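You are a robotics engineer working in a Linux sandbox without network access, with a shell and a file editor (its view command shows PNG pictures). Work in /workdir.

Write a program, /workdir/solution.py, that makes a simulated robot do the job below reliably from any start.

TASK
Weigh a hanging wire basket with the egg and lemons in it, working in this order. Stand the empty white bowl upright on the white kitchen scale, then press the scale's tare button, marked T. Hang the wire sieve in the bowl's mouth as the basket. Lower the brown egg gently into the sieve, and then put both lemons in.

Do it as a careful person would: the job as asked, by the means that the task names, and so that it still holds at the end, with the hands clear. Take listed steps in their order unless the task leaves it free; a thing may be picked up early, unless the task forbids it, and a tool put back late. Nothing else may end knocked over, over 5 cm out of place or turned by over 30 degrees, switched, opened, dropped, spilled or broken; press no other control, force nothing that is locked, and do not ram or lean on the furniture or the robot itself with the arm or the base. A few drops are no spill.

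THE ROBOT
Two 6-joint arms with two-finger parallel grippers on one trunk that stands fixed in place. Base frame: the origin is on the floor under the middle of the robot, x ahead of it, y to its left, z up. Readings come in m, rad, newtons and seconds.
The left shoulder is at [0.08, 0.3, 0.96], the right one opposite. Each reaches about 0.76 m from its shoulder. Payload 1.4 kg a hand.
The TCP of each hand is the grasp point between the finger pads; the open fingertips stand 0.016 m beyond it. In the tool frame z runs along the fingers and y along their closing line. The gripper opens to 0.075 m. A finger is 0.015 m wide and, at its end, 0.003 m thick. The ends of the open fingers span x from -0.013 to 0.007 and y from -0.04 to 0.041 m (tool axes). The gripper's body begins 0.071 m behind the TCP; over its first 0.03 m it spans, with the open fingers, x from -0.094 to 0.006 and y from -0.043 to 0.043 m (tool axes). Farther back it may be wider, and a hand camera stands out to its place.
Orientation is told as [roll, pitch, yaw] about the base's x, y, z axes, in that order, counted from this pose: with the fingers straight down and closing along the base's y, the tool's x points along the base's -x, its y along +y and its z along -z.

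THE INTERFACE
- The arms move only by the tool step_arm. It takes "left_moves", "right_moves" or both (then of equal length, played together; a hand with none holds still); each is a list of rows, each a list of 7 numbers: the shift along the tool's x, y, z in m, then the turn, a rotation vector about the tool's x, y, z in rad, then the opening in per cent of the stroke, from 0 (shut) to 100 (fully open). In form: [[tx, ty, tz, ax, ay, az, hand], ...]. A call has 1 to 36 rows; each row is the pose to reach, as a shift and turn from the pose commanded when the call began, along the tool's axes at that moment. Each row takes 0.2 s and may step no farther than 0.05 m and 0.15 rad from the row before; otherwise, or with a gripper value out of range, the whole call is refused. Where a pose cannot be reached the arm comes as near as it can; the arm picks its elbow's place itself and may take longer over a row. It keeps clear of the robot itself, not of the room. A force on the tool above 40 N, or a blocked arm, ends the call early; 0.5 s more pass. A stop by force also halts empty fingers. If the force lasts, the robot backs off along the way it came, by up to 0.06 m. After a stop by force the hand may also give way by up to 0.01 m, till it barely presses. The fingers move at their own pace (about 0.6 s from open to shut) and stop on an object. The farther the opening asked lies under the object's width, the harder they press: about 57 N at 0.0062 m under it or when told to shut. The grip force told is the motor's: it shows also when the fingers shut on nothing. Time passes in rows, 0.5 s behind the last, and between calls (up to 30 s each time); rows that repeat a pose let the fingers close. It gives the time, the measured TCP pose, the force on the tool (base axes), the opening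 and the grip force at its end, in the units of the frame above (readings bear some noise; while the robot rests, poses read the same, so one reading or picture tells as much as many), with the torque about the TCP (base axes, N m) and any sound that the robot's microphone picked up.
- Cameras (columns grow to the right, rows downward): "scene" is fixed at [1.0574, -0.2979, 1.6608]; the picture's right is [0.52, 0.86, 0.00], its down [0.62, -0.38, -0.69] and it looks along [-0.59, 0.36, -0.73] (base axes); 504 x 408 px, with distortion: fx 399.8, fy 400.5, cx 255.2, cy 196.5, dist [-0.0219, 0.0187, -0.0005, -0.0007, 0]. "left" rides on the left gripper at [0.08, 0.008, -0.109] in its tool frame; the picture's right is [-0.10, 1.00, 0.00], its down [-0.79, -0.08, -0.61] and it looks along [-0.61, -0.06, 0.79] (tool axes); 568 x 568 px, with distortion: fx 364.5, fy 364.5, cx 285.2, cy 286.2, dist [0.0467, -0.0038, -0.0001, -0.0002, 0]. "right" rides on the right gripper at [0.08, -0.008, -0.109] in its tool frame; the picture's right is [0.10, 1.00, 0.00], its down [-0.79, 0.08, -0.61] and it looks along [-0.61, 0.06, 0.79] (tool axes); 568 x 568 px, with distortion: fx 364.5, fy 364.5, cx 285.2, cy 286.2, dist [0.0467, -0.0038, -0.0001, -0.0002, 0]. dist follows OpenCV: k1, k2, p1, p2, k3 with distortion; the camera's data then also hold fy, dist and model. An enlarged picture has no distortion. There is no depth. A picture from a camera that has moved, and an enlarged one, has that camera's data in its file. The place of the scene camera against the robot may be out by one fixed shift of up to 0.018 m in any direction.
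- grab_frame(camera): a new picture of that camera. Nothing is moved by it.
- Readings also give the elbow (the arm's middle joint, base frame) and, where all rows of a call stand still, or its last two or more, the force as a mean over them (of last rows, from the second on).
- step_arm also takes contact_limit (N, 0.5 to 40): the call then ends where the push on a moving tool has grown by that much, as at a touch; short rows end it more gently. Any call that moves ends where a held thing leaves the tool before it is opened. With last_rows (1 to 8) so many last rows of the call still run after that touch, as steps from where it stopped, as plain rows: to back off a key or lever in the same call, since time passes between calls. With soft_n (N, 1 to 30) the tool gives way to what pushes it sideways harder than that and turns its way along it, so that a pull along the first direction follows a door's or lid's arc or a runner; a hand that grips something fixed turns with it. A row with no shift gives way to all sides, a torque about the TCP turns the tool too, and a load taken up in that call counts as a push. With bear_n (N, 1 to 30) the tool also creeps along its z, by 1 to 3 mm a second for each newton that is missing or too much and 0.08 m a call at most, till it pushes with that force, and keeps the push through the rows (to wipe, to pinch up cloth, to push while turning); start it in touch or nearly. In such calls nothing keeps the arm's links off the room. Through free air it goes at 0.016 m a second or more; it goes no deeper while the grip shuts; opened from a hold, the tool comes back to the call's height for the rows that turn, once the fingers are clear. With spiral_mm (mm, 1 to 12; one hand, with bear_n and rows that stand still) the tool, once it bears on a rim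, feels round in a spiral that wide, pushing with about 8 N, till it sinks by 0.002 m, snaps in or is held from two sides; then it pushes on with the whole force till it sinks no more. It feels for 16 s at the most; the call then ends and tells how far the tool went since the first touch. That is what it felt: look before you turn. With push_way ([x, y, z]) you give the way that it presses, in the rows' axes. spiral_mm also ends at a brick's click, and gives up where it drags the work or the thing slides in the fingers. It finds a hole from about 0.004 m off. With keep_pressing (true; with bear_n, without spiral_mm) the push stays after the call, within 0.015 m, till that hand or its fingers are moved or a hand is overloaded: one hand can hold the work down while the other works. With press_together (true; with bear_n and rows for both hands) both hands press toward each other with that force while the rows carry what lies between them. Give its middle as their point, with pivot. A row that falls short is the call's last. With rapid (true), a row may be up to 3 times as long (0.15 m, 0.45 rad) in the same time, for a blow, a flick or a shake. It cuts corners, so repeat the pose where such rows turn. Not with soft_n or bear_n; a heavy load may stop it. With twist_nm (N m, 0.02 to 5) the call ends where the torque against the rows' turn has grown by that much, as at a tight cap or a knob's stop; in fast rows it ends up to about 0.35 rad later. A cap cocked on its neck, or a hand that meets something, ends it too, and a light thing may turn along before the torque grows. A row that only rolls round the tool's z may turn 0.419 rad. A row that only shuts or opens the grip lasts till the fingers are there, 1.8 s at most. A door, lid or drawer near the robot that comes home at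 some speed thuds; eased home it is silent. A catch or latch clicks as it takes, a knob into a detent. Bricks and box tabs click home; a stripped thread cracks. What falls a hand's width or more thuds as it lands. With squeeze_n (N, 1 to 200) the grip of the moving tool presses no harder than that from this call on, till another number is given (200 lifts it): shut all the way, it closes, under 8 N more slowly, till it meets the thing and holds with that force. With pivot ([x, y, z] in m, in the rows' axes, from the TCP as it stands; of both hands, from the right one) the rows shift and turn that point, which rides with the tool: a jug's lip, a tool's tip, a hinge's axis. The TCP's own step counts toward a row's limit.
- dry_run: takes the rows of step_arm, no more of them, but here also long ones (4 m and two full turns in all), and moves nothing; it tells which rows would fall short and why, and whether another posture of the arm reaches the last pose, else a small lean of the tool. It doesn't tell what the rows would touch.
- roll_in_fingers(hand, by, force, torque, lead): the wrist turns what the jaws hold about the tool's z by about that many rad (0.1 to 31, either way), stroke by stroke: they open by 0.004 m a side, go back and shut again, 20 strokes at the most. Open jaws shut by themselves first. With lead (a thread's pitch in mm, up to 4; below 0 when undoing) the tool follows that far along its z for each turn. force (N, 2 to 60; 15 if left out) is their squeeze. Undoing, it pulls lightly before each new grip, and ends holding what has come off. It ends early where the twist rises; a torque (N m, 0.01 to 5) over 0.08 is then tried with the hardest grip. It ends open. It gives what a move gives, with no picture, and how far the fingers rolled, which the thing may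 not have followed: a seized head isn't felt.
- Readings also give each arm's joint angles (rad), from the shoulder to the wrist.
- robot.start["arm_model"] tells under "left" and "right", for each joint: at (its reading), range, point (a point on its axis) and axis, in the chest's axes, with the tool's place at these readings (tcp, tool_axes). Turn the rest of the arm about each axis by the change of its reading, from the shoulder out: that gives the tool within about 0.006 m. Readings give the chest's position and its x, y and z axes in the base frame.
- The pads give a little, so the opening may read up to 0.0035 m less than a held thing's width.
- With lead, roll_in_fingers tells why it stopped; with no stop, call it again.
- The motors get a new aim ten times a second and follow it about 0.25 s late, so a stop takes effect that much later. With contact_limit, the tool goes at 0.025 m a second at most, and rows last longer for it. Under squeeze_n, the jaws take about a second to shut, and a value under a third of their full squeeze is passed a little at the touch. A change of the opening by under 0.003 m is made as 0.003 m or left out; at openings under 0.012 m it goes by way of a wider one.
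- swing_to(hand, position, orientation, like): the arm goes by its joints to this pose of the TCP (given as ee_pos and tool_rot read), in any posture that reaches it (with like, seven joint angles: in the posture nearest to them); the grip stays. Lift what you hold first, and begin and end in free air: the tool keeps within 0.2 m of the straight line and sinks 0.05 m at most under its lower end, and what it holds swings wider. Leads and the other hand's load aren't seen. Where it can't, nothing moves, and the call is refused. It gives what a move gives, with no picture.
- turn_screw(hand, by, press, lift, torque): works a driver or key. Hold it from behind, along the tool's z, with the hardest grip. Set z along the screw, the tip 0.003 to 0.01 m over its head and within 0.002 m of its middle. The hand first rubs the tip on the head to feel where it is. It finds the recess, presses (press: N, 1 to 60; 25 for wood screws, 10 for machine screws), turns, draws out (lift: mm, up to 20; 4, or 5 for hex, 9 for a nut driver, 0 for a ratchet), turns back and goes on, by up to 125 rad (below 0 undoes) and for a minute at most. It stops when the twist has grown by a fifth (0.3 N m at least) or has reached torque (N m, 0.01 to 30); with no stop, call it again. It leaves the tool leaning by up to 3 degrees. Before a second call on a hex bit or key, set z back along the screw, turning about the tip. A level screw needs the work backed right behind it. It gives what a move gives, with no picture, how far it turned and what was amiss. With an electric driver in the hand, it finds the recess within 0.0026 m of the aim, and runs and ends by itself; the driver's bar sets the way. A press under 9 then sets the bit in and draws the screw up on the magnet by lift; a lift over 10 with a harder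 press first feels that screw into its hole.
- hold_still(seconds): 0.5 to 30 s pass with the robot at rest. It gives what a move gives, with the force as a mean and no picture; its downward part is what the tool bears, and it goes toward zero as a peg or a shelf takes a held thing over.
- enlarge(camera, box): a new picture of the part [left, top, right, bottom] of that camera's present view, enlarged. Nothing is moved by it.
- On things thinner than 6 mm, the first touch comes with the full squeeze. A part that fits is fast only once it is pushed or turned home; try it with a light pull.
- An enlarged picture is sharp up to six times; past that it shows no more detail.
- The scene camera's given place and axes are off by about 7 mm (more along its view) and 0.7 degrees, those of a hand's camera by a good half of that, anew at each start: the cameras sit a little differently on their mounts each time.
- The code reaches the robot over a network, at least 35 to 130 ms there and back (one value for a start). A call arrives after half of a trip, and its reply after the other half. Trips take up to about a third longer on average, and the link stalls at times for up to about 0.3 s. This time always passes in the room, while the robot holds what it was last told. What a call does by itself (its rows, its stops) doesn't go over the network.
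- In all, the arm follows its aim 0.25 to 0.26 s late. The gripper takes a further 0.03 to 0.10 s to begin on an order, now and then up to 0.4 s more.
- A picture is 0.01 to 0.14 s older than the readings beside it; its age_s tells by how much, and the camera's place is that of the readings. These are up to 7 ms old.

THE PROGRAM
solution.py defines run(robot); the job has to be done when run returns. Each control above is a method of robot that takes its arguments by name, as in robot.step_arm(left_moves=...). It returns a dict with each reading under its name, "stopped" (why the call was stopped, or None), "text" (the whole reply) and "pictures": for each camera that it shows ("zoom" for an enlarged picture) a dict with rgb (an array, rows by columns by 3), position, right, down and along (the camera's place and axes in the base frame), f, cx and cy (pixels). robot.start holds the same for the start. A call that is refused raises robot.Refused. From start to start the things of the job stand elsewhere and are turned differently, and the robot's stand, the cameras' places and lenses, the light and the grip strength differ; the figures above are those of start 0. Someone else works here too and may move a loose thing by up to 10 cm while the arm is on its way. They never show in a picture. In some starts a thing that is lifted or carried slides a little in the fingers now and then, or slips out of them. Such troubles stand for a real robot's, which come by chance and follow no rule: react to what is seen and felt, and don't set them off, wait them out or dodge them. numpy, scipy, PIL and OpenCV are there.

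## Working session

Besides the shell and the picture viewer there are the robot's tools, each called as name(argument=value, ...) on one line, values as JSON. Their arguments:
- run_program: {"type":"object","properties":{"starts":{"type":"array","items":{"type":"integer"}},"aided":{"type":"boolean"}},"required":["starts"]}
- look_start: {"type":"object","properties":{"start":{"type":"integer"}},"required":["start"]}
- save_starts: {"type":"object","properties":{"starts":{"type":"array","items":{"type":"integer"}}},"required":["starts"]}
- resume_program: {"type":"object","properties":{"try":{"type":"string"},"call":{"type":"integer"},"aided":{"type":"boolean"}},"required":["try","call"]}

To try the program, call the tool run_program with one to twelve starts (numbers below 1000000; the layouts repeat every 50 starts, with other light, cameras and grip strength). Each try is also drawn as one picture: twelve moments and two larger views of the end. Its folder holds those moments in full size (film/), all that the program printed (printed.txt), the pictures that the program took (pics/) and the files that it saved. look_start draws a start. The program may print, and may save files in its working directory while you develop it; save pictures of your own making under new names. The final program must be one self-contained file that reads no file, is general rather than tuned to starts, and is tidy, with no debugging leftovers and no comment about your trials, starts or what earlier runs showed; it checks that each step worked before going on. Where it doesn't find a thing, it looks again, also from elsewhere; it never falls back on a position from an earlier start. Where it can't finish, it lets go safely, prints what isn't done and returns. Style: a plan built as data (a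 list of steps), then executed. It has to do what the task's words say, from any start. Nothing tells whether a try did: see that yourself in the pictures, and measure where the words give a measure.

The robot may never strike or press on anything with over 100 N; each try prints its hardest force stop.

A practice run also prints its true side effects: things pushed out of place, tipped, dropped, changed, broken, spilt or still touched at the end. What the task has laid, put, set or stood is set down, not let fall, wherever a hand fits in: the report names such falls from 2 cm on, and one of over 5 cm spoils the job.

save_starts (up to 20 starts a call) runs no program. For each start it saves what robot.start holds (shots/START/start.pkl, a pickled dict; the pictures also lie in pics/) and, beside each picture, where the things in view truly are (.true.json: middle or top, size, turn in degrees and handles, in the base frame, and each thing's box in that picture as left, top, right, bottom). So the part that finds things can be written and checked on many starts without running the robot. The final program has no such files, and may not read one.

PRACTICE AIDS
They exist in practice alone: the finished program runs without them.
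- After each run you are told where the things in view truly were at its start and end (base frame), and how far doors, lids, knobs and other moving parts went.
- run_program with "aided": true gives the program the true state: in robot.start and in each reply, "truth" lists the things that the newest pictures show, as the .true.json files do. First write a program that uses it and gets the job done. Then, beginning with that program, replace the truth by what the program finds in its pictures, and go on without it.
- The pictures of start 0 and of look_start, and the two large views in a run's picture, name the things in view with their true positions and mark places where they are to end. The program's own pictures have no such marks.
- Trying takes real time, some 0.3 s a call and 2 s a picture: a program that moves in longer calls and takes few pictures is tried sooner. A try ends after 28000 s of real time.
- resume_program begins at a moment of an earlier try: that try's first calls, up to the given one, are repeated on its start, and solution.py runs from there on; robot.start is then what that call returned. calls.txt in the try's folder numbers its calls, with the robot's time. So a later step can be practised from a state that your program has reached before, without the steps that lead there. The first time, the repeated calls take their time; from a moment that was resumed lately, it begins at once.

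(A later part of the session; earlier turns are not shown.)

```bash
cd /workdir; cat src/a_geometry.py src/b_shapes.py
```

```text
"""Weigh an egg and two lemons in a wire sieve that hangs in a bowl on a kitchen scale.

The things are found by fitting their outlines to the pictures. One least-squares estimate
holds their poses together with the errors of the cameras and the joints, so every look also
calibrates the robot. Grasps, set-downs and paths are searched for within reach and clear of
the things. The job itself is the list PLAN at the end of the file.

Lengths are in metres and angles in radians. A pose is a 4 x 4 matrix in the base frame.
"""
from collections import Counter, namedtuple
from contextlib import suppress
from dataclasses import dataclass

import cv2
import numpy as np
from scipy.ndimage import gaussian_filter1d, map_coordinates
from scipy.spatial.transform import Rotation

COUNTER = 0.90                                  # height of the worktop
WORK_MIDDLE, WORK_SPAN = (0.56, 0.02), (0.28, 0.52)    # the part of it that the arms can reach
SIDES = {"left": 1, "right": -1}
X, Y, Z = range(3)
UP = np.array([0.0, 0.0, 1.0])
DEG = np.pi / 180


class Setback(Exception):
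    """Something did not go as planned; the step has to begin again."""


# ---------------------------------------------------------------- poses

def shift(x=0.0, y=0.0, z=0.0):
    """Translation; with arrays, a batch of them."""
    offset = np.stack(np.broadcast_arrays(x, y, z), -1)
    pose = np.tile(np.eye(4), offset.shape[:-1] + (1, 1))
    pose[..., :3, 3] = offset
    return pose


def spin(axis, angle):
    """Rotation about X, Y or Z; with an array, a batch of them."""
    pose = np.tile(np.eye(4), np.shape(angle) + (1, 1))
    i, j = (axis + 1) % 3, (axis + 2) % 3
    pose[..., i, i] = pose[..., j, j] = np.cos(angle)
    pose[..., j, i] = np.sin(angle)
    pose[..., i, j] = -np.sin(angle)
    return pose


def pointing(heading, tilt):
    """Tool with level closing line whose fingers lean from straight down toward heading."""
    return spin(Z, heading) @ spin(Y, np.pi - tilt)


def moved(pose, offset):
    pose = pose.copy()
    pose[..., :3, 3] += offset
    return pose


def place(pose, points):
    """Points given in the pose's frame, told in the frame around it."""
    return points @ np.swapaxes(pose[..., :3, :3], -1, -2) + pose[..., None, :3, 3]


def nudged(pose, twist):
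    """The pose shifted by twist[:3] and turned about its own origin by twist[3:]."""
    pose = moved(pose, twist[:3])
    pose[:3, :3] = Rotation.from_rotvec(twist[3:]).as_matrix() @ pose[:3, :3]
    return pose


def gap(goal, pose):
    """The twist that nudges pose onto goal."""
    turn = Rotation.from_matrix(goal[:3, :3] @ pose[:3, :3].T).as_rotvec()
    return np.r_[goal[:3, 3] - pose[:3, 3], turn]


def is_near(one, other, length, angle):
    twist = gap(one, other)
    return norm(twist[:3]) < length and norm(twist[3:]) < angle


def lever(arm):
    """Maps a twist about one point to the same twist about the point that lies arm from it."""
    matrix = np.eye(6)
    matrix[:3, 3:] = np.cross(np.eye(3), arm).T
    return matrix


def both(rotation):
    """Turns the two halves of a twist."""
    return np.kron(np.eye(2), rotation[:3, :3])


def yaw_of(pose):
    return np.arctan2(pose[..., 1, 0], pose[..., 0, 0])


def tilt_of(pose):
    return np.arccos(np.clip(pose[..., 2, 2], -1, 1))


inverse, norm = np.linalg.inv, np.linalg.norm


# ---------------------------------------------------------------- the arm's build

UPPER_ARM, FOREARM, WRIST = 0.264, 0.2522, 0.074
TOOL_OFFSET = (0.0433, 0.0, 0.1666)
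JOINT_AXES = (Z, Y, Y, Y, X, Z)
JOINT_LOW = np.array([-2.5, -1.53, 0.0, -1.29, -1.53, -2.05])
JOINT_HIGH = np.array([2.5, 2.05, 2.81, 1.77, 1.53, 2.05])
STROKE = 0.075


def arm_base(side):
    return np.array([0.06, 0.3 * SIDES[side], 0.96])


def links(side, joints):
    """The frames at the six joints, and the tool's as the seventh."""
    steps = (arm_base(side), (0.02, 0, 0), (0, 0, UPPER_ARM), (0, 0, FOREARM), (0, 0, WRIST), (0, 0, 0))
    frames, pose = [], np.eye(4)
    for k, (step, axis) in enumerate(zip(steps, JOINT_AXES)):
        pose = pose @ shift(*step) @ spin(axis, joints[..., k])
        frames.append(pose)
    return frames + [pose @ shift(*TOOL_OFFSET)]


def tool_at(side, joints):
    return links(side, joints)[-1]


def joints_for(side, pose):
    """Elbow-up joint angles for a tool pose, and the length by which the arm could still stretch."""
    wrist = (pose @ inverse(shift(*TOOL_OFFSET)))[..., :3, 3] - arm_base(side)
    swing = np.arctan2(wrist[..., 1], wrist[..., 0])
    local = spin(Z, -swing) @ pose
    pitch = np.arctan2(local[..., 0, 2], local[..., 2, 2]) % (2 * np.pi)
    hand = spin(Y, -pitch) @ local
    out = np.hypot(wrist[..., 0], wrist[..., 1]) - 0.02 - WRIST * np.sin(pitch)
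    up = wrist[..., 2] - WRIST * np.cos(pitch)
    length = np.hypot(out, up)
    elbow = np.arccos(np.clip((length ** 2 - UPPER_ARM ** 2 - FOREARM ** 2) / (2 * UPPER_ARM * FOREARM), -1, 1))
    shoulder = np.arctan2(out, up) - np.arctan2(FOREARM * np.sin(elbow), UPPER_ARM + FOREARM * np.cos(elbow))
    joints = np.stack([swing, shoulder, elbow, pitch - shoulder - elbow, -np.arcsin(hand[..., 1, 2]),
                       np.arctan2(-hand[..., 0, 1], hand[..., 0, 0])], -1)
    return joints, UPPER_ARM + FOREARM - length


# Cross sections of a finger from tip to root: tool z, its edge on the -x side, its thickness.
FINGER = np.array([[0.016, -0.006, 0.003], [0.0, -0.020, 0.006], [-0.020, -0.038, 0.011],
                   [-0.037, -0.056, 0.019], [-0.050, -0.076, 0.026], [-0.057, -0.095, 0.027],
                   [-0.070, -0.095, 0.027]])
FINGER_EDGE = 0.007                             # its straight edge, on the +x side


def block(low, high, counts=(2, 2, 2)):
    """A grid of points through a box."""
    return np.stack(np.meshgrid(*map(np.linspace, low, high, counts)), -1).reshape(-1, 3)


def ring(radius, height=0.0, count=90):
    angle = np.linspace(0, 2 * np.pi, count)
    return np.c_[radius * np.cos(angle), radius * np.sin(angle), np.full(count, height)]


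def balls(points, radius):
    """Rows of x, y, z and radius: the form in which a body is tested for clearance."""
    return np.c_[points, np.full(len(points), radius)]


def hand_parts(opening):
    """Points on the hand in the tool frame, as a list of roughly convex parts."""
    finger = []
    for z in np.linspace(0.016, -0.070, 12):
        edge, thickness = (np.interp(-z, -FINGER[:, 0], FINGER[:, k]) for k in (1, 2))
        across = int((FINGER_EDGE - edge) / 0.02) + 2
        finger.append(block((edge, opening / 2, z), (FINGER_EDGE, opening / 2 + thickness, z), (across, 2, 1)))
    finger = np.concatenate(finger)
    rails = np.r_[block((-0.096, -0.043, -0.088), (0.006, 0.043, -0.066), (2, 7, 2)),
                  block((-0.08, -0.043, -0.088), (-0.01, 0.043, -0.088), (5, 2, 1))]
    motor = np.concatenate([ring(0.03, z, 9)[:-1] for z in (-0.105, -0.13, -0.16, -0.195)]) - (TOOL_OFFSET[0], 0, 0)
    stalk = block((0.0, 0, -0.12), (0.07, 0, -0.118), (9, 1, 1))
    camera = block((0.072, -0.018, -0.13), (0.1, 0.018, -0.102), (3, 3, 3))
    return [finger, finger * (1, -1, 1), rails, motor, stalk, camera]


def hand_body(opening):
    return np.concatenate(list(map(balls, hand_parts(opening), (0, 0, 0.002, 0.004, 0.006, 0))))


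def link_parts(side, joints):
    """Points around the upper arm, the forearm and the wrist in the base frame."""
    frames = links(side, joints)
    return [place(frames[1], block((-0.04, -0.04, -0.1), (0.04, 0.04, UPPER_ARM + 0.04))),
            place(frames[2], block((-0.1, -0.04, -0.04), (0.035, 0.04, 0.06))),
            place(frames[2], block((-0.06, -0.035, 0.04), (0.035, 0.035, FOREARM + 0.035))),
            place(frames[3], block((-0.095, -0.035, 0.03), (0.03, 0.035, WRIST + 0.035)))]


# ---------------------------------------------------------------- the things' shapes

LIGHT, DARK, EITHER, WIRE = 1, -1, 2, 0         # what an edge encloses, or that it is a thin wire
WIRE_RADIUS = 0.0018


def strokes(line, count, kind):
    """A line, running anticlockwise round what it encloses, cut into strokes of five points."""
    line = np.asarray(line, float)
    run = np.r_[0, np.cumsum(norm(np.diff(line, axis=0), axis=1))]
    at = (np.arange(count * 5) + 0.5) * run[-1] / (count * 5)
    points = np.stack([np.interp(at, run, line[:, k]) for k in range(3)], -1)
    return points.reshape(count, 5, 3), np.full(count, kind)


def joined(*parts):
    return tuple(np.concatenate(column) for column in zip(*parts))


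def rounded_box(length, width, radius, height):
    arcs = ring(radius, height, 49)[:-1]
    corners = np.repeat([(1, 1, 0), (-1, 1, 0), (-1, -1, 0), (1, -1, 0)], 12, axis=0)
    line = arcs + corners * (length / 2 - radius, width / 2 - radius, 0)
    return np.r_[line, line[:1]]


def box_distance(points, middle, half):
    beyond = np.abs(points - np.float32(middle)) - np.float32(half)
    return norm(np.maximum(beyond, 0), axis=-1) + np.minimum(beyond.max(-1), 0)


class Shell:
    """A thin wall of revolution, given by its middle line as (radius, height) pairs."""

    def __init__(self, profile, thickness):
        self.profile = np.array(profile)
        line = strokes(np.c_[self.profile, self.profile[:, 0] * 0], 40, WIRE)[0].reshape(-1, 3)[:, :2]
        cells = np.stack(np.mgrid[0:0.2:0.001, -0.1:0.2:0.001], -1)
        nearest = np.min([norm(cells - point, axis=-1) for point in line], axis=0)
        self.table = np.float32(nearest - thickness / 2)
        self.body = balls(np.concatenate([ring(r, h, 19)[:-1] for r, h in self.profile[1:]]), thickness / 2)

    def distance(self, points):
        row = np.hypot(points[..., 0], points[..., 1]) * 1000 + 0.5
        column = points[..., 2] * 1000 + 100.5
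        return self.table[np.minimum(row, 199).astype(int), np.clip(column, 0, 299).astype(int)]


class Shape:
    """What is known of a kind of thing. Its frame has z up and x along its length."""
    channel = "grey"            # the picture's channel that shows its outline
    stance = np.eye(4)          # its pose when it stands on a flat top at the origin
    leanings = ()               # other ways in which it can lie there
    period = 2 * np.pi          # the turn after which it looks the same
    yaw_step = 5 * DEG
    turn = 1.0                  # how far it may be turned when it is first seen
    slack = 0.0007              # how well its outline is known
    wobble = 0.3 * DEG          # how well its stance is known
    telling = 0.35              # the share of its outline that has to be in sight to know it
    fair, sure = 0.55, 0.7      # the shares of that which the picture has to bear out
    steep = 0.55                # seen at a lower slope, its outline can be mistaken

    def colour_fits(self, colour):
        return True


class Scale(Shape):
    height, size = 0.018, 0.14
    pan = shift(0.018, 0, height)
    button = shift(-0.0855, -0.055, height + 0.003)
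    display = shift(-0.085, 0, height)
    edges = joined(strokes(rounded_box(0.2196, 0.17, 0.02, height), 64, LIGHT),
                   strokes(place(display, rounded_box(0.0238, 0.0604, 0.0003, 0)), 24, DARK),
                   strokes(place(button, ring(0.009, -0.001)), 12, DARK))
    patch = place(pan, ring(0.04, count=9))

    def outline(self, eye):
        points, kinds = self.edges
        facing = (np.cross(points[:, -1] - points[:, 0], UP) * (eye - points[:, 2])).sum(1) > 0
        return points - np.where(facing, 0.0033, 0.0005)[:, None, None] * (kinds == LIGHT)[:, None, None] * UP, kinds

    def distance(self, points):
        return box_distance(points, (0, 0, self.height / 2), (0.11, 0.085, self.height / 2))


class Bowl(Shape):
    height, size = 0.067, 0.09
    yaw_step, turn = 2 * np.pi, 0.01
    wall = Shell([(0, 0.002), (0.032, 0.002), (0.046, 0.013), (0.0575, 0.026), (0.0655, 0.041),
                  (0.070, 0.055), (0.0725, 0.066)], 0.004)
    flank = np.array([(0.043, 0.012), (0.0565, 0.025), (0.066, 0.04), (0.0716, 0.0545), (0.0743, height)])
    body = wall.body
    patch = ring(0.045, height, 9)

    def outline(self, eye):
        """The rim; for an eye that is about level with it, the contour from the side."""
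        away, above = np.hypot(*eye[:2]), eye[2] - self.height
        radius, height = self.flank.T
        if above > self.steep * away:
            return strokes(ring(radius[-1], self.height), 60, LIGHT)
        grazed = np.arccos(np.clip((radius - np.gradient(radius, height) * (height - eye[2])) / away, -1, 1))
        across = np.linspace(grazed[-1], 2 * np.pi * (above > 0) - grazed[-1], 40)
        lines = [place(spin(Z, angles + np.arctan2(eye[1], eye[0])) @ shift(out, 0, up), np.zeros((1, 3)))[:, 0]
                 for angles, out, up in ((grazed, radius, height), (-grazed, radius, height), (across, *self.flank[-1]))]
        return joined(*(strokes(line, 20, EITHER) for line in lines))

    def distance(self, points):
        return self.wall.distance(points)

    def colour_fits(self, colour):
        return abs(colour[0] - colour[2]) < 0.06


class Sieve(Shape):
    """The x axis runs from the handle to the hook."""
    height, size, radius = 0.0815, 0.17, 0.0858
    stance = spin(Y, -6.5 * DEG)
    leanings = (shift(z=0.004) @ spin(Y, -14 * DEG), shift(z=0.0106) @ spin(Y, -21.5 * DEG))    # on its handle
    yaw_step, slack, wobble = 2.5 * DEG, 0.0012, 1.5 * DEG
    wall = Shell([(0, 0.002), (0.033, 0.002), (0.051, 0.011), (0.061, 0.021), (0.071, 0.04),
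                  (0.076, 0.057), (0.081, 0.07), (0.0845, 0.081)], 0.005)
    prong = np.array([(-0.088, 0.017, height), (-0.12, 0.0095, height), (-0.226, 0.0117, height),
                      (-0.232, 0.008, height), (-0.235, 0, height)])
    edges = joined(strokes(ring(radius, height), 56, WIRE), strokes(prong, 22, WIRE),
                   strokes(prong * (1, -1, 1), 22, WIRE))
    droop = shift(-0.14, 0, height) @ spin(Y, 25 * DEG) @ shift(0.14, 0, -height)   # if it turns in the fingers
    body = np.r_[wall.body, balls(edges[0][56::3, 2], 0.002), balls([(0.1, 0, height)], 0.012),
                 balls(place(droop, wall.body[::2, :3]), 0.0025)]
    patch = ring(0.045, height, 9)

    def outline(self, eye):
        return self.edges

    def distance(self, points):
        handle = box_distance(points, (-0.162, 0, self.height), (0.075, 0.013, 0.002))
        hook = box_distance(points, (0.098, 0, self.height), (0.012, 0.016, 0.003))
        return np.minimum(self.wall.distance(points), np.minimum(handle, hook))


class Fruit(Shape):
    """An egg or a lemon: an ellipsoid about its middle."""
    height, period, yaw_step, wobble = 0.0, np.pi, 30 * DEG, 4 * DEG
    telling, fair, steep = 0.22, 0.4, 0.0

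    def __init__(self, channel, length, width, slack, warmth):
        self.channel, self.slack, self.warmth = channel, slack, warmth
        self.radius, self.size = width / 2, length * 0.75
        self.axes = np.array([length, width, width]) / 2
        self.stance = shift(z=self.radius)
        self.body = np.array([(along * length, 0, 0, thick * width) for along, thick in
                              ((-0.45, 0.12), (-0.2, 0.4), (0, 0.5), (0.2, 0.4), (0.45, 0.12))])
        self.patch = np.r_[ring(0.7 * self.radius, count=9), ring(0.4 * self.radius, 0.6 * self.radius, 9)]

    def outline(self, eye):
        sight = eye / self.axes
        far = max(norm(sight), 1.1)
        facing = spin(Z, np.arctan2(sight[1], sight[0])) @ spin(Y, np.arccos(sight[2] / norm(sight)))
        return strokes(place(facing, ring(np.sqrt(1 - far ** -2), 1 / far)) * self.axes, 32, LIGHT)

    def distance(self, points):
        axes = np.float32(self.axes)
        level = norm(points / axes, axis=-1) + 1e-6
        return (level - 1) * level / (norm(points / axes ** 2, axis=-1) + 1e-4)

    def colour_fits(self, colour):
        warmth = colour[0] - colour[2]
        return self.warmth[0] < warmth < self.warmth[1] and colour[0] - colour[1] > 0.05


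class Fingers(Shape):
    """The open fingers as their own camera sees them."""
    slack, size = 0.0004, 0.08
    outer = np.array([(0.006, 0.0232, -0.051), (0.006, 0.0180, -0.038), (0.006, 0.0107, -0.021),
                      (0.006, 0.0063, -0.009), (0.006, 0.0046, 0.002), (0.006, 0.0023, 0.0145)])
    inner = np.array([(0.006, 0.0, 0.015), (-0.006, 0.0, 0.014), (-0.030, 0.0005, -0.013), (-0.045, 0.002, -0.028)])

    def __init__(self, opening):
        points, kinds = joined(strokes(self.outer, 16, DARK), strokes(self.inner, 12, DARK),
                               strokes([self.outer[-1], self.inner[0]], 2, DARK))
        points = points + (0, opening / 2, 0)
        self.edges = joined((points, kinds), (points[:, ::-1] * (1, -1, 1), kinds))

    def outline(self, eye):
        return self.edges


SCALE, BOWL, SIEVE = Scale(), Bowl(), Sieve()
EGG = Fruit("brown", 0.055, 0.042, slack=0.0014, warmth=(0.11, 0.27))
LEMON = Fruit("yellow", 0.076, 0.057, slack=0.002, warmth=(0.27, 0.7))
THINGS = {"scale": SCALE, "bowl": BOWL, "sieve": SIEVE, "egg": EGG, "first lemon": LEMON, "second lemon": LEMON}
```

```bash
cd /workdir; cat src/h_job.py
```

```text
# ---------------------------------------------------------------- the job

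IN_HAND = np.array([0.005, 0.002, 0.005, 3 * DEG, 7 * DEG, 3 * DEG])    # how a thing may shift in the fingers
ANY_ROLL = (-1.6, 1.6)


class Job:
    """The robot's skills for this job, and the tests of whether each part of it holds."""

    def __init__(self, robot):
        self.world = World(robot.start)
        self.eyes = Eyes(robot, self.world)
        self.arms = {side: Arm(robot, self.world, side) for side in SIDES}
        self.calibrated = self.tared = self.finished = False
        self.grips = {}                         # the tool's pose at which each thing was picked up
        self.sags = {}                          # how each thing's weight bent the arm, in the thing's frame

    # ---- knowing where things are

    def park(self, but=None):
        for side, arm in self.arms.items():
            if side != but and not arm.load:
                arm.park(self.eyes.overview.told[:3, 3])

    def view_from_above(self, point, side=None, rolls=ANY_ROLL):
        side = side or min(SIDES, key=lambda side: norm(point - arm_base(side)))
        self.park(but=side)
        self.arms[side].travel(Room(self.world, side).viewpoint(point, rolls))
        return self.eyes.take(side)

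    def carried_by(self, support):
        return [name for name in HANDLING if HANDLING[name].support == support and self.is_placed(name)]

    def lose(self, name):
        """Give up the place of a thing and of all that rests on it."""
        for other in self.carried_by(name):
            self.lose(other)
        self.world.forget(name)

    def check(self, name, hand_view=None, may_be_hidden=True):
        """Look at a thing again. One that is missing has to be searched for."""
        match = self.eyes.look(name, hand_view)
        if not (may_be_hidden if match is None else match > THINGS[name].fair):
            self.lose(name)
            raise Setback(f"the {name} is not where it was")

    def review(self, *names):
        """With the arms out of the way, look again at these things and at all that still wait for their turn."""
        self.park()
        view = self.eyes.take("scene")
        for name in THINGS:
            if (name in names or name in HANDLING and not self.is_placed(name)) and not self.eyes.glance(name, view):
                self.check(name)

    def places(self, name):
        """Where a thing may be, each as a guess, a span around it and the spread of such a pose."""
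        shape = THINGS[name]
        standing = shift(*WORK_MIDDLE, COUNTER) @ shape.stance
        places = [(standing, WORK_SPAN, spread_of(0.1, shape.slack, shape.wobble, shape.turn))]
        if name in self.grips:
            fallen = spread_of(0.1, 0.015, 12 * DEG, shape.turn)
            places.append((moved(standing, 0.01 * UP), WORK_SPAN, fallen))
            if HANDLING[name].support in self.world.poses:
                places.append((HANDLING[name].seat(self.world.poses), (0.06, 0.06), fallen))
        return places

    def lookouts(self):
        """Views of the worktop: the scene camera's, then the hands' from several places."""
        self.park()
        yield self.eyes.take("scene")
        for along, across in ((0, 0), (-0.5, -0.4), (-0.5, 0.4), (0.3, -0.4), (0.3, 0.4), (-0.4, 0), (-0.2, 0.7)):
            yield self.view_from_above(np.r_[np.add(WORK_MIDDLE, np.multiply(WORK_SPAN, (along, across))), COUNTER])

    def find(self, name):
        for view in self.lookouts():
            sightings = [(self.eyes.search(view, name, *place), place[2]) for place in self.places(name)]
            sightings = [pair for pair in sightings if pair[0]]
            if sightings:
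                sighting, spread = max(sightings, key=lambda pair: pair[0].match)
                self.eyes.put(name, sighting.guess, spread)
                if (self.eyes.look(name, view if view.source in SIDES else None) or 0) > THINGS[name].sure:
                    return
                self.world.forget(name)
        raise Setback(f"the {name} is nowhere to be seen")

    def survey(self):
        """Find what is missing. The first time, let each hand look at the scale to calibrate its arm."""
        for name in THINGS:
            if name not in self.world.poses:
                self.find(name)
                if name in self.grips:
                    for rolls in ((-1.6, -0.5), (0.5, 1.6)):
                        self.check(name, self.view_from_above(self.world.pose(name)[:3, 3], rolls=rolls))
        if not self.calibrated:
            for side in SIDES:
                for roll in (-1.1, 0, 1.1):
                    view = self.view_from_above(self.world.pose("scale")[:3, 3], side, (roll, roll))
                    self.check("scale", view)
                    for name in HANDLING:
                        self.eyes.glance(name, view)
            self.calibrated = True

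    def knows_all(self):
        return self.calibrated and len(self.world.poses) == len(THINGS)

    # ---- moving things

    def cheapest(self, plan):
        """The arm that can do something best, with its plan; the other one is parked."""
        plans = {side: plan(Room(self.world, side)) for side in SIDES}
        side = min(plans, key=lambda side: plans[side].price)
        if plans[side].price > FAULT:
            raise Setback("neither arm can get there")
        self.park(but=side)
        return self.arms[side], plans[side]

    def close_in(self, arm, name, holds):
        """Take the tool through poses given in a thing's frame, checking at each that the thing has stayed."""
        for hold, tolerance in holds:
            before = self.world.pose(name)
            arm.settle(before @ hold, tolerance)
            self.check(name, self.eyes.take(arm.side))
            if not is_near(before, self.world.pose(name), 0.012, 20 * DEG):
                raise Setback(f"the {name} has moved")

    def reach_for(self, name):
        """Put the open fingers of the better arm around a thing, following it if it is moved meanwhile."""
        world, handling = self.world, HANDLING[name]
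        arm, grasp = self.cheapest(lambda room: handling.plan_grasp(room, name))
        arm.set_fingers(handling.opening)
        for _ in range(4):
            arm.travel(handling.hover(grasp.tool))
            self.check(name, self.eyes.take(arm.side))
            grasp = handling.plan_grasp(Room(world, arm.side), name, grasp)
            if grasp.price < FAULT and is_near(handling.hover(grasp.tool), arm.tool, 0.02, 20 * DEG):
                hold = inverse(world.pose(name)) @ grasp.tool
                arm.settle(handling.hover(grasp.tool), 0.005, tries=1)
                self.close_in(arm, name, [(drawn_back(hold, 0.035), 0.003)])
                arm.slide(drawn_back(world.pose(name) @ hold, 0.012))
                self.close_in(arm, name, [(hold, 0.0015)])
                return arm
            if grasp.price > FAULT:
                break
        raise Setback(f"there is no free grip on the {name}")

    def pick_up(self, arm, name):
        world, handling = self.world, HANDLING[name]
        world.origins[name], self.grips[name], self.finished = world.pose(name), arm.tool, False
        arm.set_fingers(0, rows=8, squeeze_n=handling.squeeze)
        if not handling.widths[0] < world.openings[arm.side] < handling.widths[1]:
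            raise Setback(f"the fingers have missed the {name}")
        self.eyes.put(name, world.pose(name), IN_HAND, arm.side)
        self.tared &= name != "bowl"
        lifted = moved(arm.tool, handling.rise * UP)
        arm.slide(lifted)
        self.sags[name] = both(world.pose(name)).T @ gap(arm.tool, lifted)
        arm.settle(lifted, 0.004, tries=1)
        self.check_hold(arm)

    def check_hold(self, arm):
        """Make sure that a thing is still in the fingers, and measure how it sits there. Gives the hand's view."""
        name, view = arm.load, self.eyes.take(arm.side)
        if not HANDLING[name].widths[0] < self.world.openings[arm.side] < HANDLING[name].widths[1]:
            raise Setback(f"the {name} has slipped")
        self.eyes.put(name, self.world.pose(name), IN_HAND, arm.side)
        self.eyes.look(name, view)
        return view

    def carry(self, arm):
        """Bring a thing over its support, following that if it is moved meanwhile. Gives the delivery."""
        world, name, plan = self.world, arm.load, None
        handling = HANDLING[name]
        for _ in range(4):
            earlier, plan = plan, handling.plan_delivery(Room(world, arm.side), name, world.poses[name], plan)
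            if plan.price > FAULT:
                break
            if earlier and is_near(plan.over, arm.tool, 0.02, 15 * DEG):
                return plan
            arm.travel(plan.over)
            view = self.check_hold(arm)
            self.check(handling.support, view)
            for other in self.carried_by(handling.support):
                self.eyes.look(other, view)
        raise Setback(f"there is no free way to the {handling.support}")

    def lower(self, arm, over, down):
        """Bring a held thing down, minding how it sits in the fingers just before it lands."""
        name = arm.load
        goal = down @ self.world.poses[name]
        arm.settle(over, 0.004, tries=2)
        arm.slide(between(over, down, 0.7))
        self.check_hold(arm)
        arm.settle(moved(HANDLING[name].corrected(down, goal, self.world.poses[name]), 0.001 * UP), 0.002, tries=2)

    def let_go(self, arm, over):
        """Hand a thing's weight over to what is under it, open the fingers and draw the hand out."""
        name, pose = arm.load, self.world.pose(arm.load)
        handling = HANDLING[name]
        arm.slide(nudged(moved(arm.tool, -0.001 * UP), handling.unloading * both(pose) @ self.sags[name]))
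        self.eyes.put(name, pose, handling.landing)
        arm.opening = self.world.openings[arm.side]
        arm.set_fingers(handling.released(name), rows=6)
        arm.slide(drawn_back(arm.tool, 0.06) if handling.keeps_stance else over)
        arm.rise(CLUTTER + 0.02)
        arm.set_fingers(STROKE)

    def inspect(self, arm, name):
        """See from above where a thing has come to rest, and where it has pushed its neighbours."""
        world, handling = self.world, HANDLING[name]
        seat = handling.seat(world.poses)
        view = self.view_from_above(seat[:3, 3] + 0.02 * UP, arm.side)
        if not handling.keeps_stance:
            self.check(handling.support, view)
            self.eyes.put(name, moved(world.pose(name), UP * (seat - world.pose(name))[2, 3]), handling.landing)
        self.check(name, view, may_be_hidden=False)
        for other in self.carried_by(handling.support):
            if other != name:
                self.eyes.look(other, view)

    def put(self, name):
        """Move a thing onto its support, and see that it stays there."""
        self.review(HANDLING[name].support)
        if self.is_placed(name):
            return
        arm = self.reach_for(name)
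        self.pick_up(arm, name)
        plan = self.carry(arm)
        self.lower(arm, plan.over, plan.down)
        self.let_go(arm, plan.over)
        self.inspect(arm, name)

    def is_placed(self, name):
        resting = {other for other, holder in self.world.holders.items() if not holder}
        return {name, HANDLING[name].support} <= resting and HANDLING[name].is_seated(self.world.poses, name)

    # ---- the scale

    def tare(self):
        """Press the tare button until it clicks, and see that the display goes back to zero."""
        world, eyes = self.world, self.eyes
        self.review("scale", "bowl")
        if not self.is_placed("bowl"):
            return
        arm, press = self.cheapest(plan_press)
        hold = inverse(world.pose("scale")) @ press.tool
        arm.travel(drawn_back(press.tool, 0.07))
        arm.set_fingers(0, squeeze_n=20)
        self.close_in(arm, "scale", [(drawn_back(hold, 0.07), 0.01), (drawn_back(moved(hold, 0.02 * UP), 0.02), 0.004),
                                     (moved(hold, 0.02 * UP), 0.003)])
        ready = moved(world.pose("scale") @ hold, 0.006 * UP)
        arm.settle(ready)
        for depth in (0.01, *[0.005] * 8):
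            arm.slide(moved(arm.tool, -depth * UP))
            if "click" in arm.heard:
                break
        arm.settle(moved(ready, 0.02 * UP), 0.005, tries=3)
        arm.slide(drawn_back(arm.tool, 0.05))
        arm.set_fingers(STROKE)
        digits = eyes.digits(eyes.take(arm.side))
        arm.rise(CLUTTER + 0.02)
        if digits is None:
            digits = eyes.digits(self.view_from_above((world.pose("scale") @ SCALE.display)[:3, 3], arm.side, (0, 0)))
        if digits != 1:
            raise Setback("the display has not gone back to zero")
        self.tared = True

    def is_tared(self):
        return self.tared

    # ---- beginning, ending and getting out of trouble

    def clear_hand(self, arm):
        """Put back what a hand still holds, or else open it and draw it out from among the things."""
        world, name = self.world, arm.load
        if name and world.openings[arm.side] > 0.0015:
            down = HANDLING[name].corrected(self.grips[name], world.origins[name], world.poses[name])
            over = moved(down, HANDLING[name].rise * UP)
            arm.slide(moved(arm.tool, 0.02 * UP))
            arm.travel(over)
            arm.settle(down, 0.002, tries=2)
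            self.let_go(arm, over)
            world.forget(name)
        else:
            world.forget(name)
            arm.opening = world.openings[arm.side]
            arm.set_fingers(min(arm.opening + 0.02, STROKE))
            arm.slide(drawn_back(arm.tool, 0.04))
            arm.rise(CLUTTER + 0.02)
            arm.set_fingers(STROKE)

    def clear_hands(self):
        for arm in self.arms.values():
            if not arm.is_free:
                self.clear_hand(arm)

    def are_hands_free(self):
        return all(arm.is_free for arm in self.arms.values())

    def finish(self):
        self.review("sieve")
        self.finished = True

    def is_finished(self):
        return self.finished


Step = namedtuple("Step", "words tries do holds things")

PLAN = [
    Step("bring the empty hands above the things", 16, Job.clear_hands, Job.are_hands_free, ()),
    Step("find the things", 8, Job.survey, Job.knows_all, ()),
    Step("stand the bowl on the scale", 5, Job.put, Job.is_placed, ("bowl",)),
    Step("press the tare button", 5, Job.tare, Job.is_tared, ()),
    Step("hang the sieve in the bowl", 5, Job.put, Job.is_placed, ("sieve",)),
    Step("lower the egg into the sieve", 5, Job.put, Job.is_placed, ("egg",)),
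    Step("put the first lemon in", 5, Job.put, Job.is_placed, ("first lemon",)),
    Step("put the second lemon in", 5, Job.put, Job.is_placed, ("second lemon",)),
    Step("draw back and look the result over", 5, Job.finish, Job.is_finished, ()),
]


def run(robot):
    """Always do the first step of the plan that does not hold, until all hold or one has failed too often."""
    job, tried = Job(robot), Counter()
    while True:
        undone = [step for step in PLAN if not step.holds(job, *step.things)]
        if not undone or tried[undone[0]] == undone[0].tries:
            break
        step = undone[0]
        tried[step] += 1
        print(step.words)
        try:
            step.do(job, *step.things)
        except Setback as setback:
            print("setback:", setback)
    with suppress(Setback):
        job.park()
    print("not done: " + "; ".join(step.words for step in undone) if undone else "all done")
```

```bash
cd /workdir; cat src/f_planner.py src/g_arm.py
```

```text
# ---------------------------------------------------------------- planning

FAULT = 1000                                    # the cost of a pose that is out of reach or collides
CLUTTER = COUNTER + 0.13                        # other things may stand this high, away from the known ones


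def lack(value, wanted, unit):
    """The cost of a value that falls short."""
    return (np.maximum(wanted - value, 0) / unit) ** 2


def best_of(cost, ranges, rounds=16, count=160, first=None):
    """The values within ranges that cost least, and their cost, by differential evolution."""
    random, (low, high) = np.random.default_rng(0), np.transpose(ranges)
    trials = random.uniform(low, high, (5 * count, len(low)))
    if first is not None:
        trials[0] = first
    kept, costs = trials[:0], np.zeros(0)
    for _ in range(rounds):
        kept, costs = np.r_[kept, trials], np.r_[costs, cost(*trials.T)]
        order = np.argsort(costs)[:count // 8]
        kept, costs = kept[order], costs[order]
        one, two, three = kept[random.integers(len(kept), size=(3, count))]
        jitter = random.normal(size=one.shape) * (high - low) * random.choice((0.003, 0.02, 0.1), (count, 1))
        trials = np.clip(one + 0.6 * (two - three) + jitter * (random.random(one.shape) < 0.5), low, high)
    return kept[0], costs[0]


def between(start, end, share):
    """A pose part of the way from one to another nearby."""
    pose = start + share * (end - start)
    pose[..., :3, :3] /= norm(pose[..., :3, :3], axis=-2, keepdims=True)
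    return pose


def heading_to(side, point):
    return np.arctan2(*(point - arm_base(side))[1::-1])


def drawn_back(tool, length):
    return tool @ shift(z=-length)


class Room:
    """The obstacles as they stand now, as one arm has to mind them."""

    def __init__(self, world, side):
        self.side, self.offset = side, world.offset(side)
        self.poses = {name: world.pose(name) for name in world.poses if not world.holders[name]}
        self.open_ground = [*self.poses.items(), *world.origins.items()]

    def clearances(self, pose, body, without=()):
        """How far a body at each of these poses is from the worktop's clutter, and from each thing."""
        points, radii = place(np.float32(pose), np.float32(body[:, :3])), np.float32(body[:, 3])

        def aside(thing):
            return np.hypot(points[..., 0] - np.float32(thing[0, 3]), points[..., 1] - np.float32(thing[1, 3]))

        apart = np.full(points.shape[:-1], np.inf)
        for name, thing in self.open_ground:
            apart = np.minimum(apart, aside(thing) - THINGS[name].size / 3)
        gaps = [points[..., 2] - np.interp(apart, (0.15, 0.19), (COUNTER, CLUTTER))]
        for name, thing in self.poses.items():
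            if name not in without:
                close = aside(thing) < THINGS[name].size * 1.4 + 0.06
                gaps.append(np.full(close.shape, 0.1))
                gaps[-1][close] = THINGS[name].distance(place(np.float32(inverse(thing)), points[close]))
        return np.array([(distances - radii).min(-1) for distances in gaps])

    def clearance(self, pose, body, without=()):
        return self.clearances(pose, body, without).min(0)

    def crowding(self, pose, body, wanted=0.012, without=()):
        clear = self.clearance(pose, body, without)
        return lack(clear, wanted, 0.004) + lack(clear, 0.005, 0.0015) + FAULT * (clear < 0.001) * (1 - 50 * clear)

    def strain(self, pose):
        """The cost of reaching these tool poses."""
        joints, stretch = joints_for(self.side, pose)
        joints = joints - self.offset
        spare = np.minimum(joints - JOINT_LOW, JOINT_HIGH - joints)[..., (0, 1, 3, 4, 5)].min(-1)
        beyond = np.maximum(0.005 - stretch, 0) * 50 + np.maximum(0.04 - spare, 0) * 5
        return lack(stretch, 0.025, 0.01) + lack(spare, 0.2, 0.1) + FAULT * (beyond > 0) * (1 + beyond)

    def path(self, start, end, hand, load=None):
        """Joint angles on a way that arches over whatever is between. A load is (pose in the tool, shape)."""
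        share, tested = np.linspace(0, 1, 41)[:, None], np.r_[1, 2:39:2, 39]
        arch, skew = np.sin(np.pi * share), np.sin(2 * np.pi * share)

        def ways(*bends):
            bends = np.transpose(bends)[..., None, :]
            return start + share * (end - start) + arch * bends[..., :6] + skew * bends[..., 6:]

        def clearances(tools):
            clear = self.clearances(tools, hand)
            return np.concatenate([clear, self.clearances(tools @ load[0], load[1].body)]) if load else clear

        ends = tool_at(self.side, np.array([start, end]))
        first, last = clearances(ends).T[:, :, None, None]
        run = share[tested, 0] * norm(gap(*ends) * spread_of(1, 1, 0.15, 0.15))

        def margin(slope, most):
            """Each clearance may begin and end as small as it is at the way's ends."""
            return np.minimum(np.minimum(first + slope * run, last + slope * run[::-1]), most)

        def cost(*bends):
            joints = ways(*bends)[..., tested, :]
            tools = tool_at(self.side, joints)
            clear = clearances(tools)
            total = (lack(clear, margin(0.4, 0.04), 0.006) + FAULT * (clear < margin(0.1, 0.014) - 0.004)).sum(0)
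            total += lack(np.minimum(joints - JOINT_LOW, JOINT_HIGH - joints).min(-1), 0.05, 0.01)
            total += lack(joints[..., 2], 0.3, 0.05) + lack(tools[..., 0, 3], 0.2, 0.02)
            if load and not isinstance(load[1], Fruit):
                total += lack(-tilt_of(tools @ load[0]), -20 * DEG, 5 * DEG)
            return total.sum(-1) + 10 * np.square(bends).sum(0)

        bends = np.zeros(12)
        if cost(*bends[:, None]) > 0.5:
            bends, price = best_of(cost, [(-0.7, 0.7)] * 6 + [(-0.25, 0.25)] * 6, 18, 64, first=bends)
            if price > FAULT:
                raise Setback("no free way for the arm")
        return ways(*bends)

    def viewpoint(self, point, rolls):
        """A tool pose, high above everything, from which the hand's camera looks down on a point."""
        hand = hand_body(STROKE)

        def tool(turn, tilt, roll, far):
            aim = pointing(heading_to(self.side, point) + turn, tilt) @ spin(Z, roll)
            return shift(*point) @ aim @ shift(0.36 * far - 0.08, 0, 0.11 - far)

        def cost(turn, tilt, roll, far):
            pose = tool(turn, tilt, roll, far)
            lowest = place(pose, hand[:, :3])[..., 2].min(-1)
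            slant = np.pi - tilt_of(pose @ spin(Y, -0.35))
            return (self.strain(pose) + self.crowding(pose, hand, 0.04) + lack(lowest, CLUTTER + 0.02, 0.005)
                    + (far / 0.2) ** 2 + 6 * slant ** 2 + 2 * turn ** 2)

        return tool(*best_of(cost, [(-0.6, 0.6), (0, 1.3), rolls, (0.28, 0.5)], 8, 80)[0])


Grasp = namedtuple("Grasp", "tool price values")
Delivery = namedtuple("Delivery", "over down price values")


class Handling:
    """How a kind of thing is gripped, and how it is brought onto its support.

    grasp and delivery turn batches of values, taken from their ranges, into tool poses and a cost.
    """
    perch, rise = 0.0, 0.03
    unloading = 0.6                             # the share of the arm's sag that is taken back before letting go

    def hover(self, grasp):
        """Where the hand stops to look before it goes in."""
        return moved(drawn_back(grasp, 0.07), self.perch * UP)

    def corrected(self, down, goal, held):
        """The set-down pose that brings a thing to its goal as it sits in the fingers now."""
        return goal @ inverse(held) if self.keeps_stance else moved(down, (goal - down @ held)[:3, 3])

    def taking(self, room, name, values):
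        pose = room.poses[name]
        grasp, cost = self.grasp(pose, *values)
        hand, hover = hand_body(self.opening), self.hover(grasp)
        cost = cost + room.strain(grasp) + room.strain(hover) + room.strain(moved(grasp, self.rise * UP))
        cost += (norm(grasp[..., :3, 3] - arm_base(room.side), axis=-1) / 0.22) ** 2
        cost += room.crowding(grasp, hand, 0.008) + room.crowding(drawn_back(grasp, 0.02), hand, 0.008)
        return grasp, cost + room.crowding(hover, hand)

    def giving(self, room, name, held, values):
        over, down, cost = self.delivery(room, name, held, *values)
        hand = hand_body(self.released(name))
        cost = cost + room.strain(over) + room.strain(down)
        for tool in (over, between(over, down, 0.5), down):
            cost += room.crowding(tool, hand, without=[name])
        return over, down, cost

    def plan_grasp(self, room, name, earlier=None):
        """The best grasp from which the thing can also be set down; if there is an earlier one, like that."""
        count = len(self.grasp_ranges)

        def cost(*values):
            grasp, total = self.taking(room, name, values[:count])
            if earlier:
                total += 2 * norm(grasp - earlier.tool, axis=(-1, -2))
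            if self.keeps_stance:
                total += self.giving(room, name, inverse(grasp) @ room.poses[name], values[count:])[2]
            return total

        ranges = self.grasp_ranges + self.delivery_ranges * self.keeps_stance
        values, price = best_of(cost, ranges, first=earlier and earlier.values)
        grasp = self.grasp(room.poses[name], *values[:count])[0]
        if not self.keeps_stance and not earlier and price < FAULT:
            price += self.plan_delivery(room, name, inverse(grasp) @ room.poses[name]).price
        return Grasp(grasp, price, values)

    def plan_delivery(self, room, name, held, earlier=None):
        """The tool's best poses over the support and at the set-down; if there are earlier ones, like those."""
        def cost(*values):
            over, _, total = self.giving(room, name, held, values)
            return total + 3 * norm(over - earlier.over, axis=(-1, -2)) if earlier else total

        values = best_of(cost, self.delivery_ranges, 5 * len(self.delivery_ranges) + 3, first=earlier and earlier.values)[0]
        return Delivery(*self.giving(room, name, held, values), values)

    def is_seated(self, poses, name):
        """Whether the thing rests on its support as it should."""
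        offset = (poses[name] - self.seat(poses))[:3, 3]
        across, up, tilt = self.tolerances
        return norm(offset[:2]) < across and abs(offset[2]) < up and tilt_of(poses[name]) <= tilt


class BowlHandling(Handling):
    """The bowl is pinched by its rim and stood on the scale's pan; on a distant scale, a little toward the robot."""
    support, keeps_stance = "scale", True
    opening, squeeze, widths, perch = 0.044, 200, (0.002, 0.017), 0.07
    tolerances, landing = (0.036, 0.007, 6 * DEG), spread_of(0.1, 0.001, 0.5 * DEG, BOWL.turn)
    grasp_ranges = [(-np.pi, np.pi), (-0.3, 1.1), (-1, 1)]
    delivery_ranges = [(-np.pi, np.pi), (-0.016, 0.016), (-0.012, 0.012), (-0.15, 0.15)]

    def released(self, name):
        return 0.03

    def seat(self, poses):
        return poses["scale"] @ SCALE.pan

    def grasp(self, pose, around, tilt, way):
        wall = pose @ spin(Z, around) @ shift(0.0698, 0, 0.054) @ spin(Y, 14 * DEG)
        return wall @ pointing(np.sign(way) * np.pi / 2, tilt), 2 * tilt ** 2

    def delivery(self, room, name, held, turn, x, y, lean):
        level = self.seat(room.poses) @ shift(x, y, 0.032 * np.abs(lean)) @ spin(Z, turn)
        goal = level @ moved(inverse(held), -inverse(held)[..., :3, 3]) @ spin(Y, lean) @ moved(held, -held[..., :3, 3])
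        down = goal @ inverse(held)
        cost = (x ** 2 + y ** 2) / 0.008 ** 2 + lack(0.55 - goal[..., 0, 3], 0, 0.014) + (lean / 0.015) ** 2
        cost += room.crowding(moved(goal, 0.005 * UP), BOWL.body, without=[name, "scale"])
        return moved(down, 0.02 * UP), down, cost


class SieveHandling(Handling):
    """The sieve is pinched across its handle and hung in the bowl's mouth."""
    support, keeps_stance = "bowl", True
    opening, squeeze, widths = 0.052, 200, (0.012, 0.034)
    tolerances, landing = (0.025, 0.015, 18 * DEG), spread_of(0.06, 0.005, 6 * DEG, SIEVE.turn)
    grasp_ranges = [(-0.2, -0.125), (-0.3, 1.1)]
    delivery_ranges = [(-np.pi, np.pi), (-0.12, 0.05), (-0.45, 0.0)]
    hanging = 0.036                             # the height of its bottom over the bowl's foot
    swivel = 0.072                              # and of the point about which it turns there, over its bottom

    def released(self, name):
        return 0.05

    def seat(self, poses):
        return moved(poses["bowl"], self.hanging * UP)

    def grasp(self, pose, along, tilt):
        grasp = pose @ shift(along, 0, SIEVE.height) @ pointing(0, tilt) @ shift(0.004, 0, 0.002)
        return grasp, ((along + 0.14) / 0.02) ** 2 + (tilt - 0.5) ** 2 * 4

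    def delivery(self, room, name, held, turn, lean, more_lean):
        pivot = shift(*self.seat(room.poses)[:3, 3]) @ shift(z=self.swivel) @ spin(Z, turn)
        goal, raised = (pivot @ spin(Y, angle) @ shift(z=-self.swivel) for angle in (lean, lean + more_lean))
        cost = 6 * turn ** 2 + (lean / 0.03) ** 2 + (more_lean / 0.2) ** 2
        for other, pose in room.poses.items():
            if isinstance(THINGS[other], Fruit):
                above = shift(*pose[:2, 3], self.seat(room.poses)[2, 3] + SIEVE.height)
                cost = cost + lack(SIEVE.distance((inverse(goal) @ above)[..., :3, 3]), 0.08, 0.02)
        return moved(raised, 0.11 * UP) @ inverse(held), goal @ inverse(held), cost


class FruitHandling(Handling):
    """An egg or a lemon is gripped across its width, and let go low in the basket, leaving room for the next."""
    support, keeps_stance = "sieve", False
    opening, unloading = STROKE, 0.3
    tolerances, landing = (0.07, 0.06, np.pi), spread_of(0.03, 0.006, 20 * DEG, Fruit.turn)
    grasp_ranges = [(-1, 1), (-0.3, 0.3), (-0.7, 0.7), (-0.9, 1.1), (-0.003, 0.008)]
    delivery_ranges = [(-0.05, 0.05), (-0.05, 0.05), (0.022, 0.12), (-0.7, 0.7), (0.1, 1.25), (-0.8, 0.8),
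                       (-0.01, 0.07), (-0.1, 0.45)]

    def __init__(self, shape, squeeze, sparing=0.0):
        self.shape, self.squeeze = shape, squeeze
        self.sparing = sparing                  # the height that it may give for each metre off the basket's middle
        self.widths = (2 * shape.radius - 0.011, 2 * shape.radius + 0.009)

    def released(self, name):
        return 2 * self.shape.radius + 0.008

    def seat(self, poses):
        return poses["sieve"] @ shift(z=self.shape.radius + 0.008)

    def grasp(self, pose, way, skew, bank, tilt, depth):
        axis = shift(*pose[:3, 3]) @ spin(Z, yaw_of(pose) + np.pi * (way < 0) + skew)
        grasp = axis @ spin(X, bank) @ pointing(0, tilt) @ shift(0.005 - 0.3 * depth, 0, -depth)
        return grasp, (skew / 0.1) ** 2 + (bank / 0.3) ** 2 + 4 * (tilt - 0.35) ** 2 + ((depth + 0.003) / 0.008) ** 2

    def delivery(self, room, name, held, x, y, z, turn, tilt, roll, back, more_tilt):
        sieve = room.poses["sieve"]
        heading = heading_to(room.side, sieve[:3, 3]) + turn
        middle, grip = (sieve @ shift(x, y, z))[..., :3, 3], spin(Z, roll) @ shift(*-held[:3, 3])
        down = moved(pointing(heading, tilt) @ grip, middle)
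        high = np.maximum(sieve[2, 3] + SIEVE.height + self.shape.size + 0.005 - middle[..., 2], 0.03)
        way = np.stack([-back * np.cos(heading), -back * np.sin(heading), high], -1)
        over = moved(pointing(heading, tilt + more_tilt) @ grip, middle + way)
        cost = (z - self.sparing * np.hypot(x, y)) / 0.002 + lack(-z, -0.07, 0.005) + 2 * more_tilt ** 2 + roll ** 2
        for share, wanted in ((0, 0.015), (0.25, 0.012), (0.5, 0.008), (0.75, 0.004), (1, 0.002)):
            clear = room.clearance(between(over, down, share) @ held, self.shape.body, [name])
            cost = cost + lack(clear, wanted, wanted / 3)
        return over, down, cost


HANDLING = {"bowl": BowlHandling(), "sieve": SieveHandling(), "egg": FruitHandling(EGG, squeeze=12, sparing=0.3),
            "first lemon": FruitHandling(LEMON, squeeze=25), "second lemon": FruitHandling(LEMON, squeeze=25)}


def plan_press(room):
    """The pose of the shut hand with its lowest corner on the tare button, and its cost."""
    button, hand = (room.poses["scale"] @ SCALE.button)[:3, 3], hand_body(0)

    def tool(turn, tilt):
        return shift(*button) @ pointing(heading_to(room.side, button) + turn, tilt) @ shift(-0.005, 0, -0.016)

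    def cost(turn, tilt):
        pose = tool(turn, tilt)
        return (room.strain(moved(pose, 0.02 * UP)) + room.strain(drawn_back(pose, 0.07)) + turn ** 2 + 3 * tilt ** 2
                + room.crowding(moved(pose, 0.012 * UP), hand) + room.crowding(pose, hand, without=["scale"])
                + room.crowding(drawn_back(pose, 0.07), hand_body(STROKE)))

    values, price = best_of(cost, [(-0.8, 0.8), (0.2, 1.0)], 8, 80)
    return Grasp(tool(*values), price, values)


# ---------------------------------------------------------------- moving

FREE, CARRYING, CLOSE = 0.04, 0.028, 0.012      # the longest step of a row


class Arm:
    """One arm. Each move is asked for as a step from where the arm has got to, so that its lag drops out."""

    def __init__(self, robot, world, side):
        self.robot, self.world, self.side = robot, world, side
        self.opening = STROKE
        self.parked = False
        self.heard = ""                         # during the last call

    @property
    def tool(self):
        return self.world.tool(self.side)

    @property
    def load(self):
        """The name of what the hand holds."""
        return next((name for name, holder in self.world.holders.items() if holder == self.side), None)

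    @property
    def is_free(self):
        """Whether the hand is empty, open and above everything."""
        return not self.load and self.opening == STROKE and self.tool[2, 3] > CLUTTER

    def play(self, steps, openings, **options):
        """One call of step_arm."""
        per_cent = np.clip(100 * openings / STROKE, 0, 100)
        rows = np.c_[steps[:, :3, 3], Rotation.from_matrix(steps[:, :3, :3]).as_rotvec(), per_cent]
        try:
            reply = self.robot.step_arm(**{self.side + "_moves": rows.tolist()}, **options)
        except self.robot.Refused as refusal:
            raise Setback(f"a move of the {self.side} arm was refused: {refusal}") from None
        self.world.note(reply)
        self.opening, self.parked = openings[-1], False
        self.heard = str(reply.get("heard", ""))
        if reply["stopped"]:
            if "left the tool" in reply["stopped"]:
                self.world.forget(self.load)
            raise Setback(f"the {self.side} arm stopped: {reply['stopped']}")

    def follow(self, way, pace):
        """Go along a list of true joint angles, easing in and out."""
        way = way - self.world.offset(self.side)
        steps = np.diff(tool_at(self.side, way), axis=0)
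        lengths = np.maximum(norm(steps[:, :3, 3], axis=1) / pace, norm(steps[:, :3, :3], axis=(1, 2)) / 0.19)
        run = np.r_[0, np.cumsum(lengths + 1e-9)]
        count = int(1.35 * run[-1]) + 1
        share = np.arange(count + 1) / count
        marks = run[-1] * (share - 0.33 * np.sin(2 * np.pi * share) / (2 * np.pi))
        tools = tool_at(self.side, np.transpose([np.interp(marks, run, column) for column in way.T]))
        for first in range(0, count, 36):
            steps = inverse(tools[first]) @ tools[first + 1:first + 37]
            self.play(steps, np.full(len(steps), self.opening))

    def slide(self, goal, pace=CLOSE):
        """Go straight to a pose."""
        start = self.tool
        line = np.array([nudged(start, share * gap(goal, start)) for share in np.linspace(0, 1, 9)])
        self.follow(joints_for(self.side, line)[0], pace)

    def settle(self, goal, tolerance=0.0015, tries=4):
        """Go straight to a pose, and on until the readings agree with it."""
        for _ in range(tries):
            miss = gap(goal, self.tool)
            if norm(miss[:3]) < tolerance and norm(miss[3:]) < 10 * tolerance:
                break
            self.slide(goal)

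    def travel(self, goal):
        """Go to a pose by a way that is clear of everything."""
        load = self.load and (self.world.poses[self.load], THINGS[self.load])
        way = Room(self.world, self.side).path(self.world.joints(self.side), joints_for(self.side, goal)[0],
                                               hand_body(self.world.openings[self.side]), load)
        self.follow(way, CARRYING if load else FREE)

    def set_fingers(self, opening, rows=3, **options):
        openings = np.r_[np.linspace(self.opening, opening, rows + 1)[1:], opening]
        self.play(np.tile(np.eye(4), (rows + 1, 1, 1)), openings, **options)

    def rise(self, height):
        """Lift the hand until no part of it is below a height, drawing it in or leaning it as the arm needs."""
        goal = moved(self.tool, UP * max(height - place(self.tool, hand_body(STROKE)[:, :3])[:, 2].min(), 0))
        outward, sideways = spin(Z, heading_to(self.side, goal[:3, 3]))[:3, :2].T
        for _ in range(20):
            joints, stretch = joints_for(self.side, goal)
            cramped = joints[3] > JOINT_HIGH[3] - 0.12
            goal = nudged(goal, np.r_[-0.005 * outward * (stretch < 0.012), -2 * DEG * sideways * cramped])
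        if not is_near(goal, self.tool, 0.003, 1):
            self.slide(goal, CARRYING)

    def park(self, eye, swings=(20, 45, 70, 95)):
        """Fold the arm up at the side, at the swing where it hides least of the worktop from an eye."""
        if self.parked:
            return
        middle, span = np.r_[WORK_MIDDLE, COUNTER], np.r_[WORK_SPAN, 0] * 0.8
        sights = eye + np.linspace(0, 1, 25)[:, None, None] * (block(middle - span, middle + span, (6, 9, 1)) - eye)

        def posture(swing):
            return np.array([swing * DEG * SIDES[self.side], -0.45, 1.55, 1.4, 0, 0])

        def hidden(swing):
            spots = np.array([frame[:3, 3] for frame in links(self.side, posture(swing))[1:]])
            spots = np.r_[spots, (spots[1:] + spots[:-1]) / 2]
            return (norm(sights[:, :, None] - spots, axis=-1).min((0, 2)) < 0.09).sum() + swing / 30

        self.travel(tool_at(self.side, posture(min(swings, key=hidden))))
        self.parked = True
```

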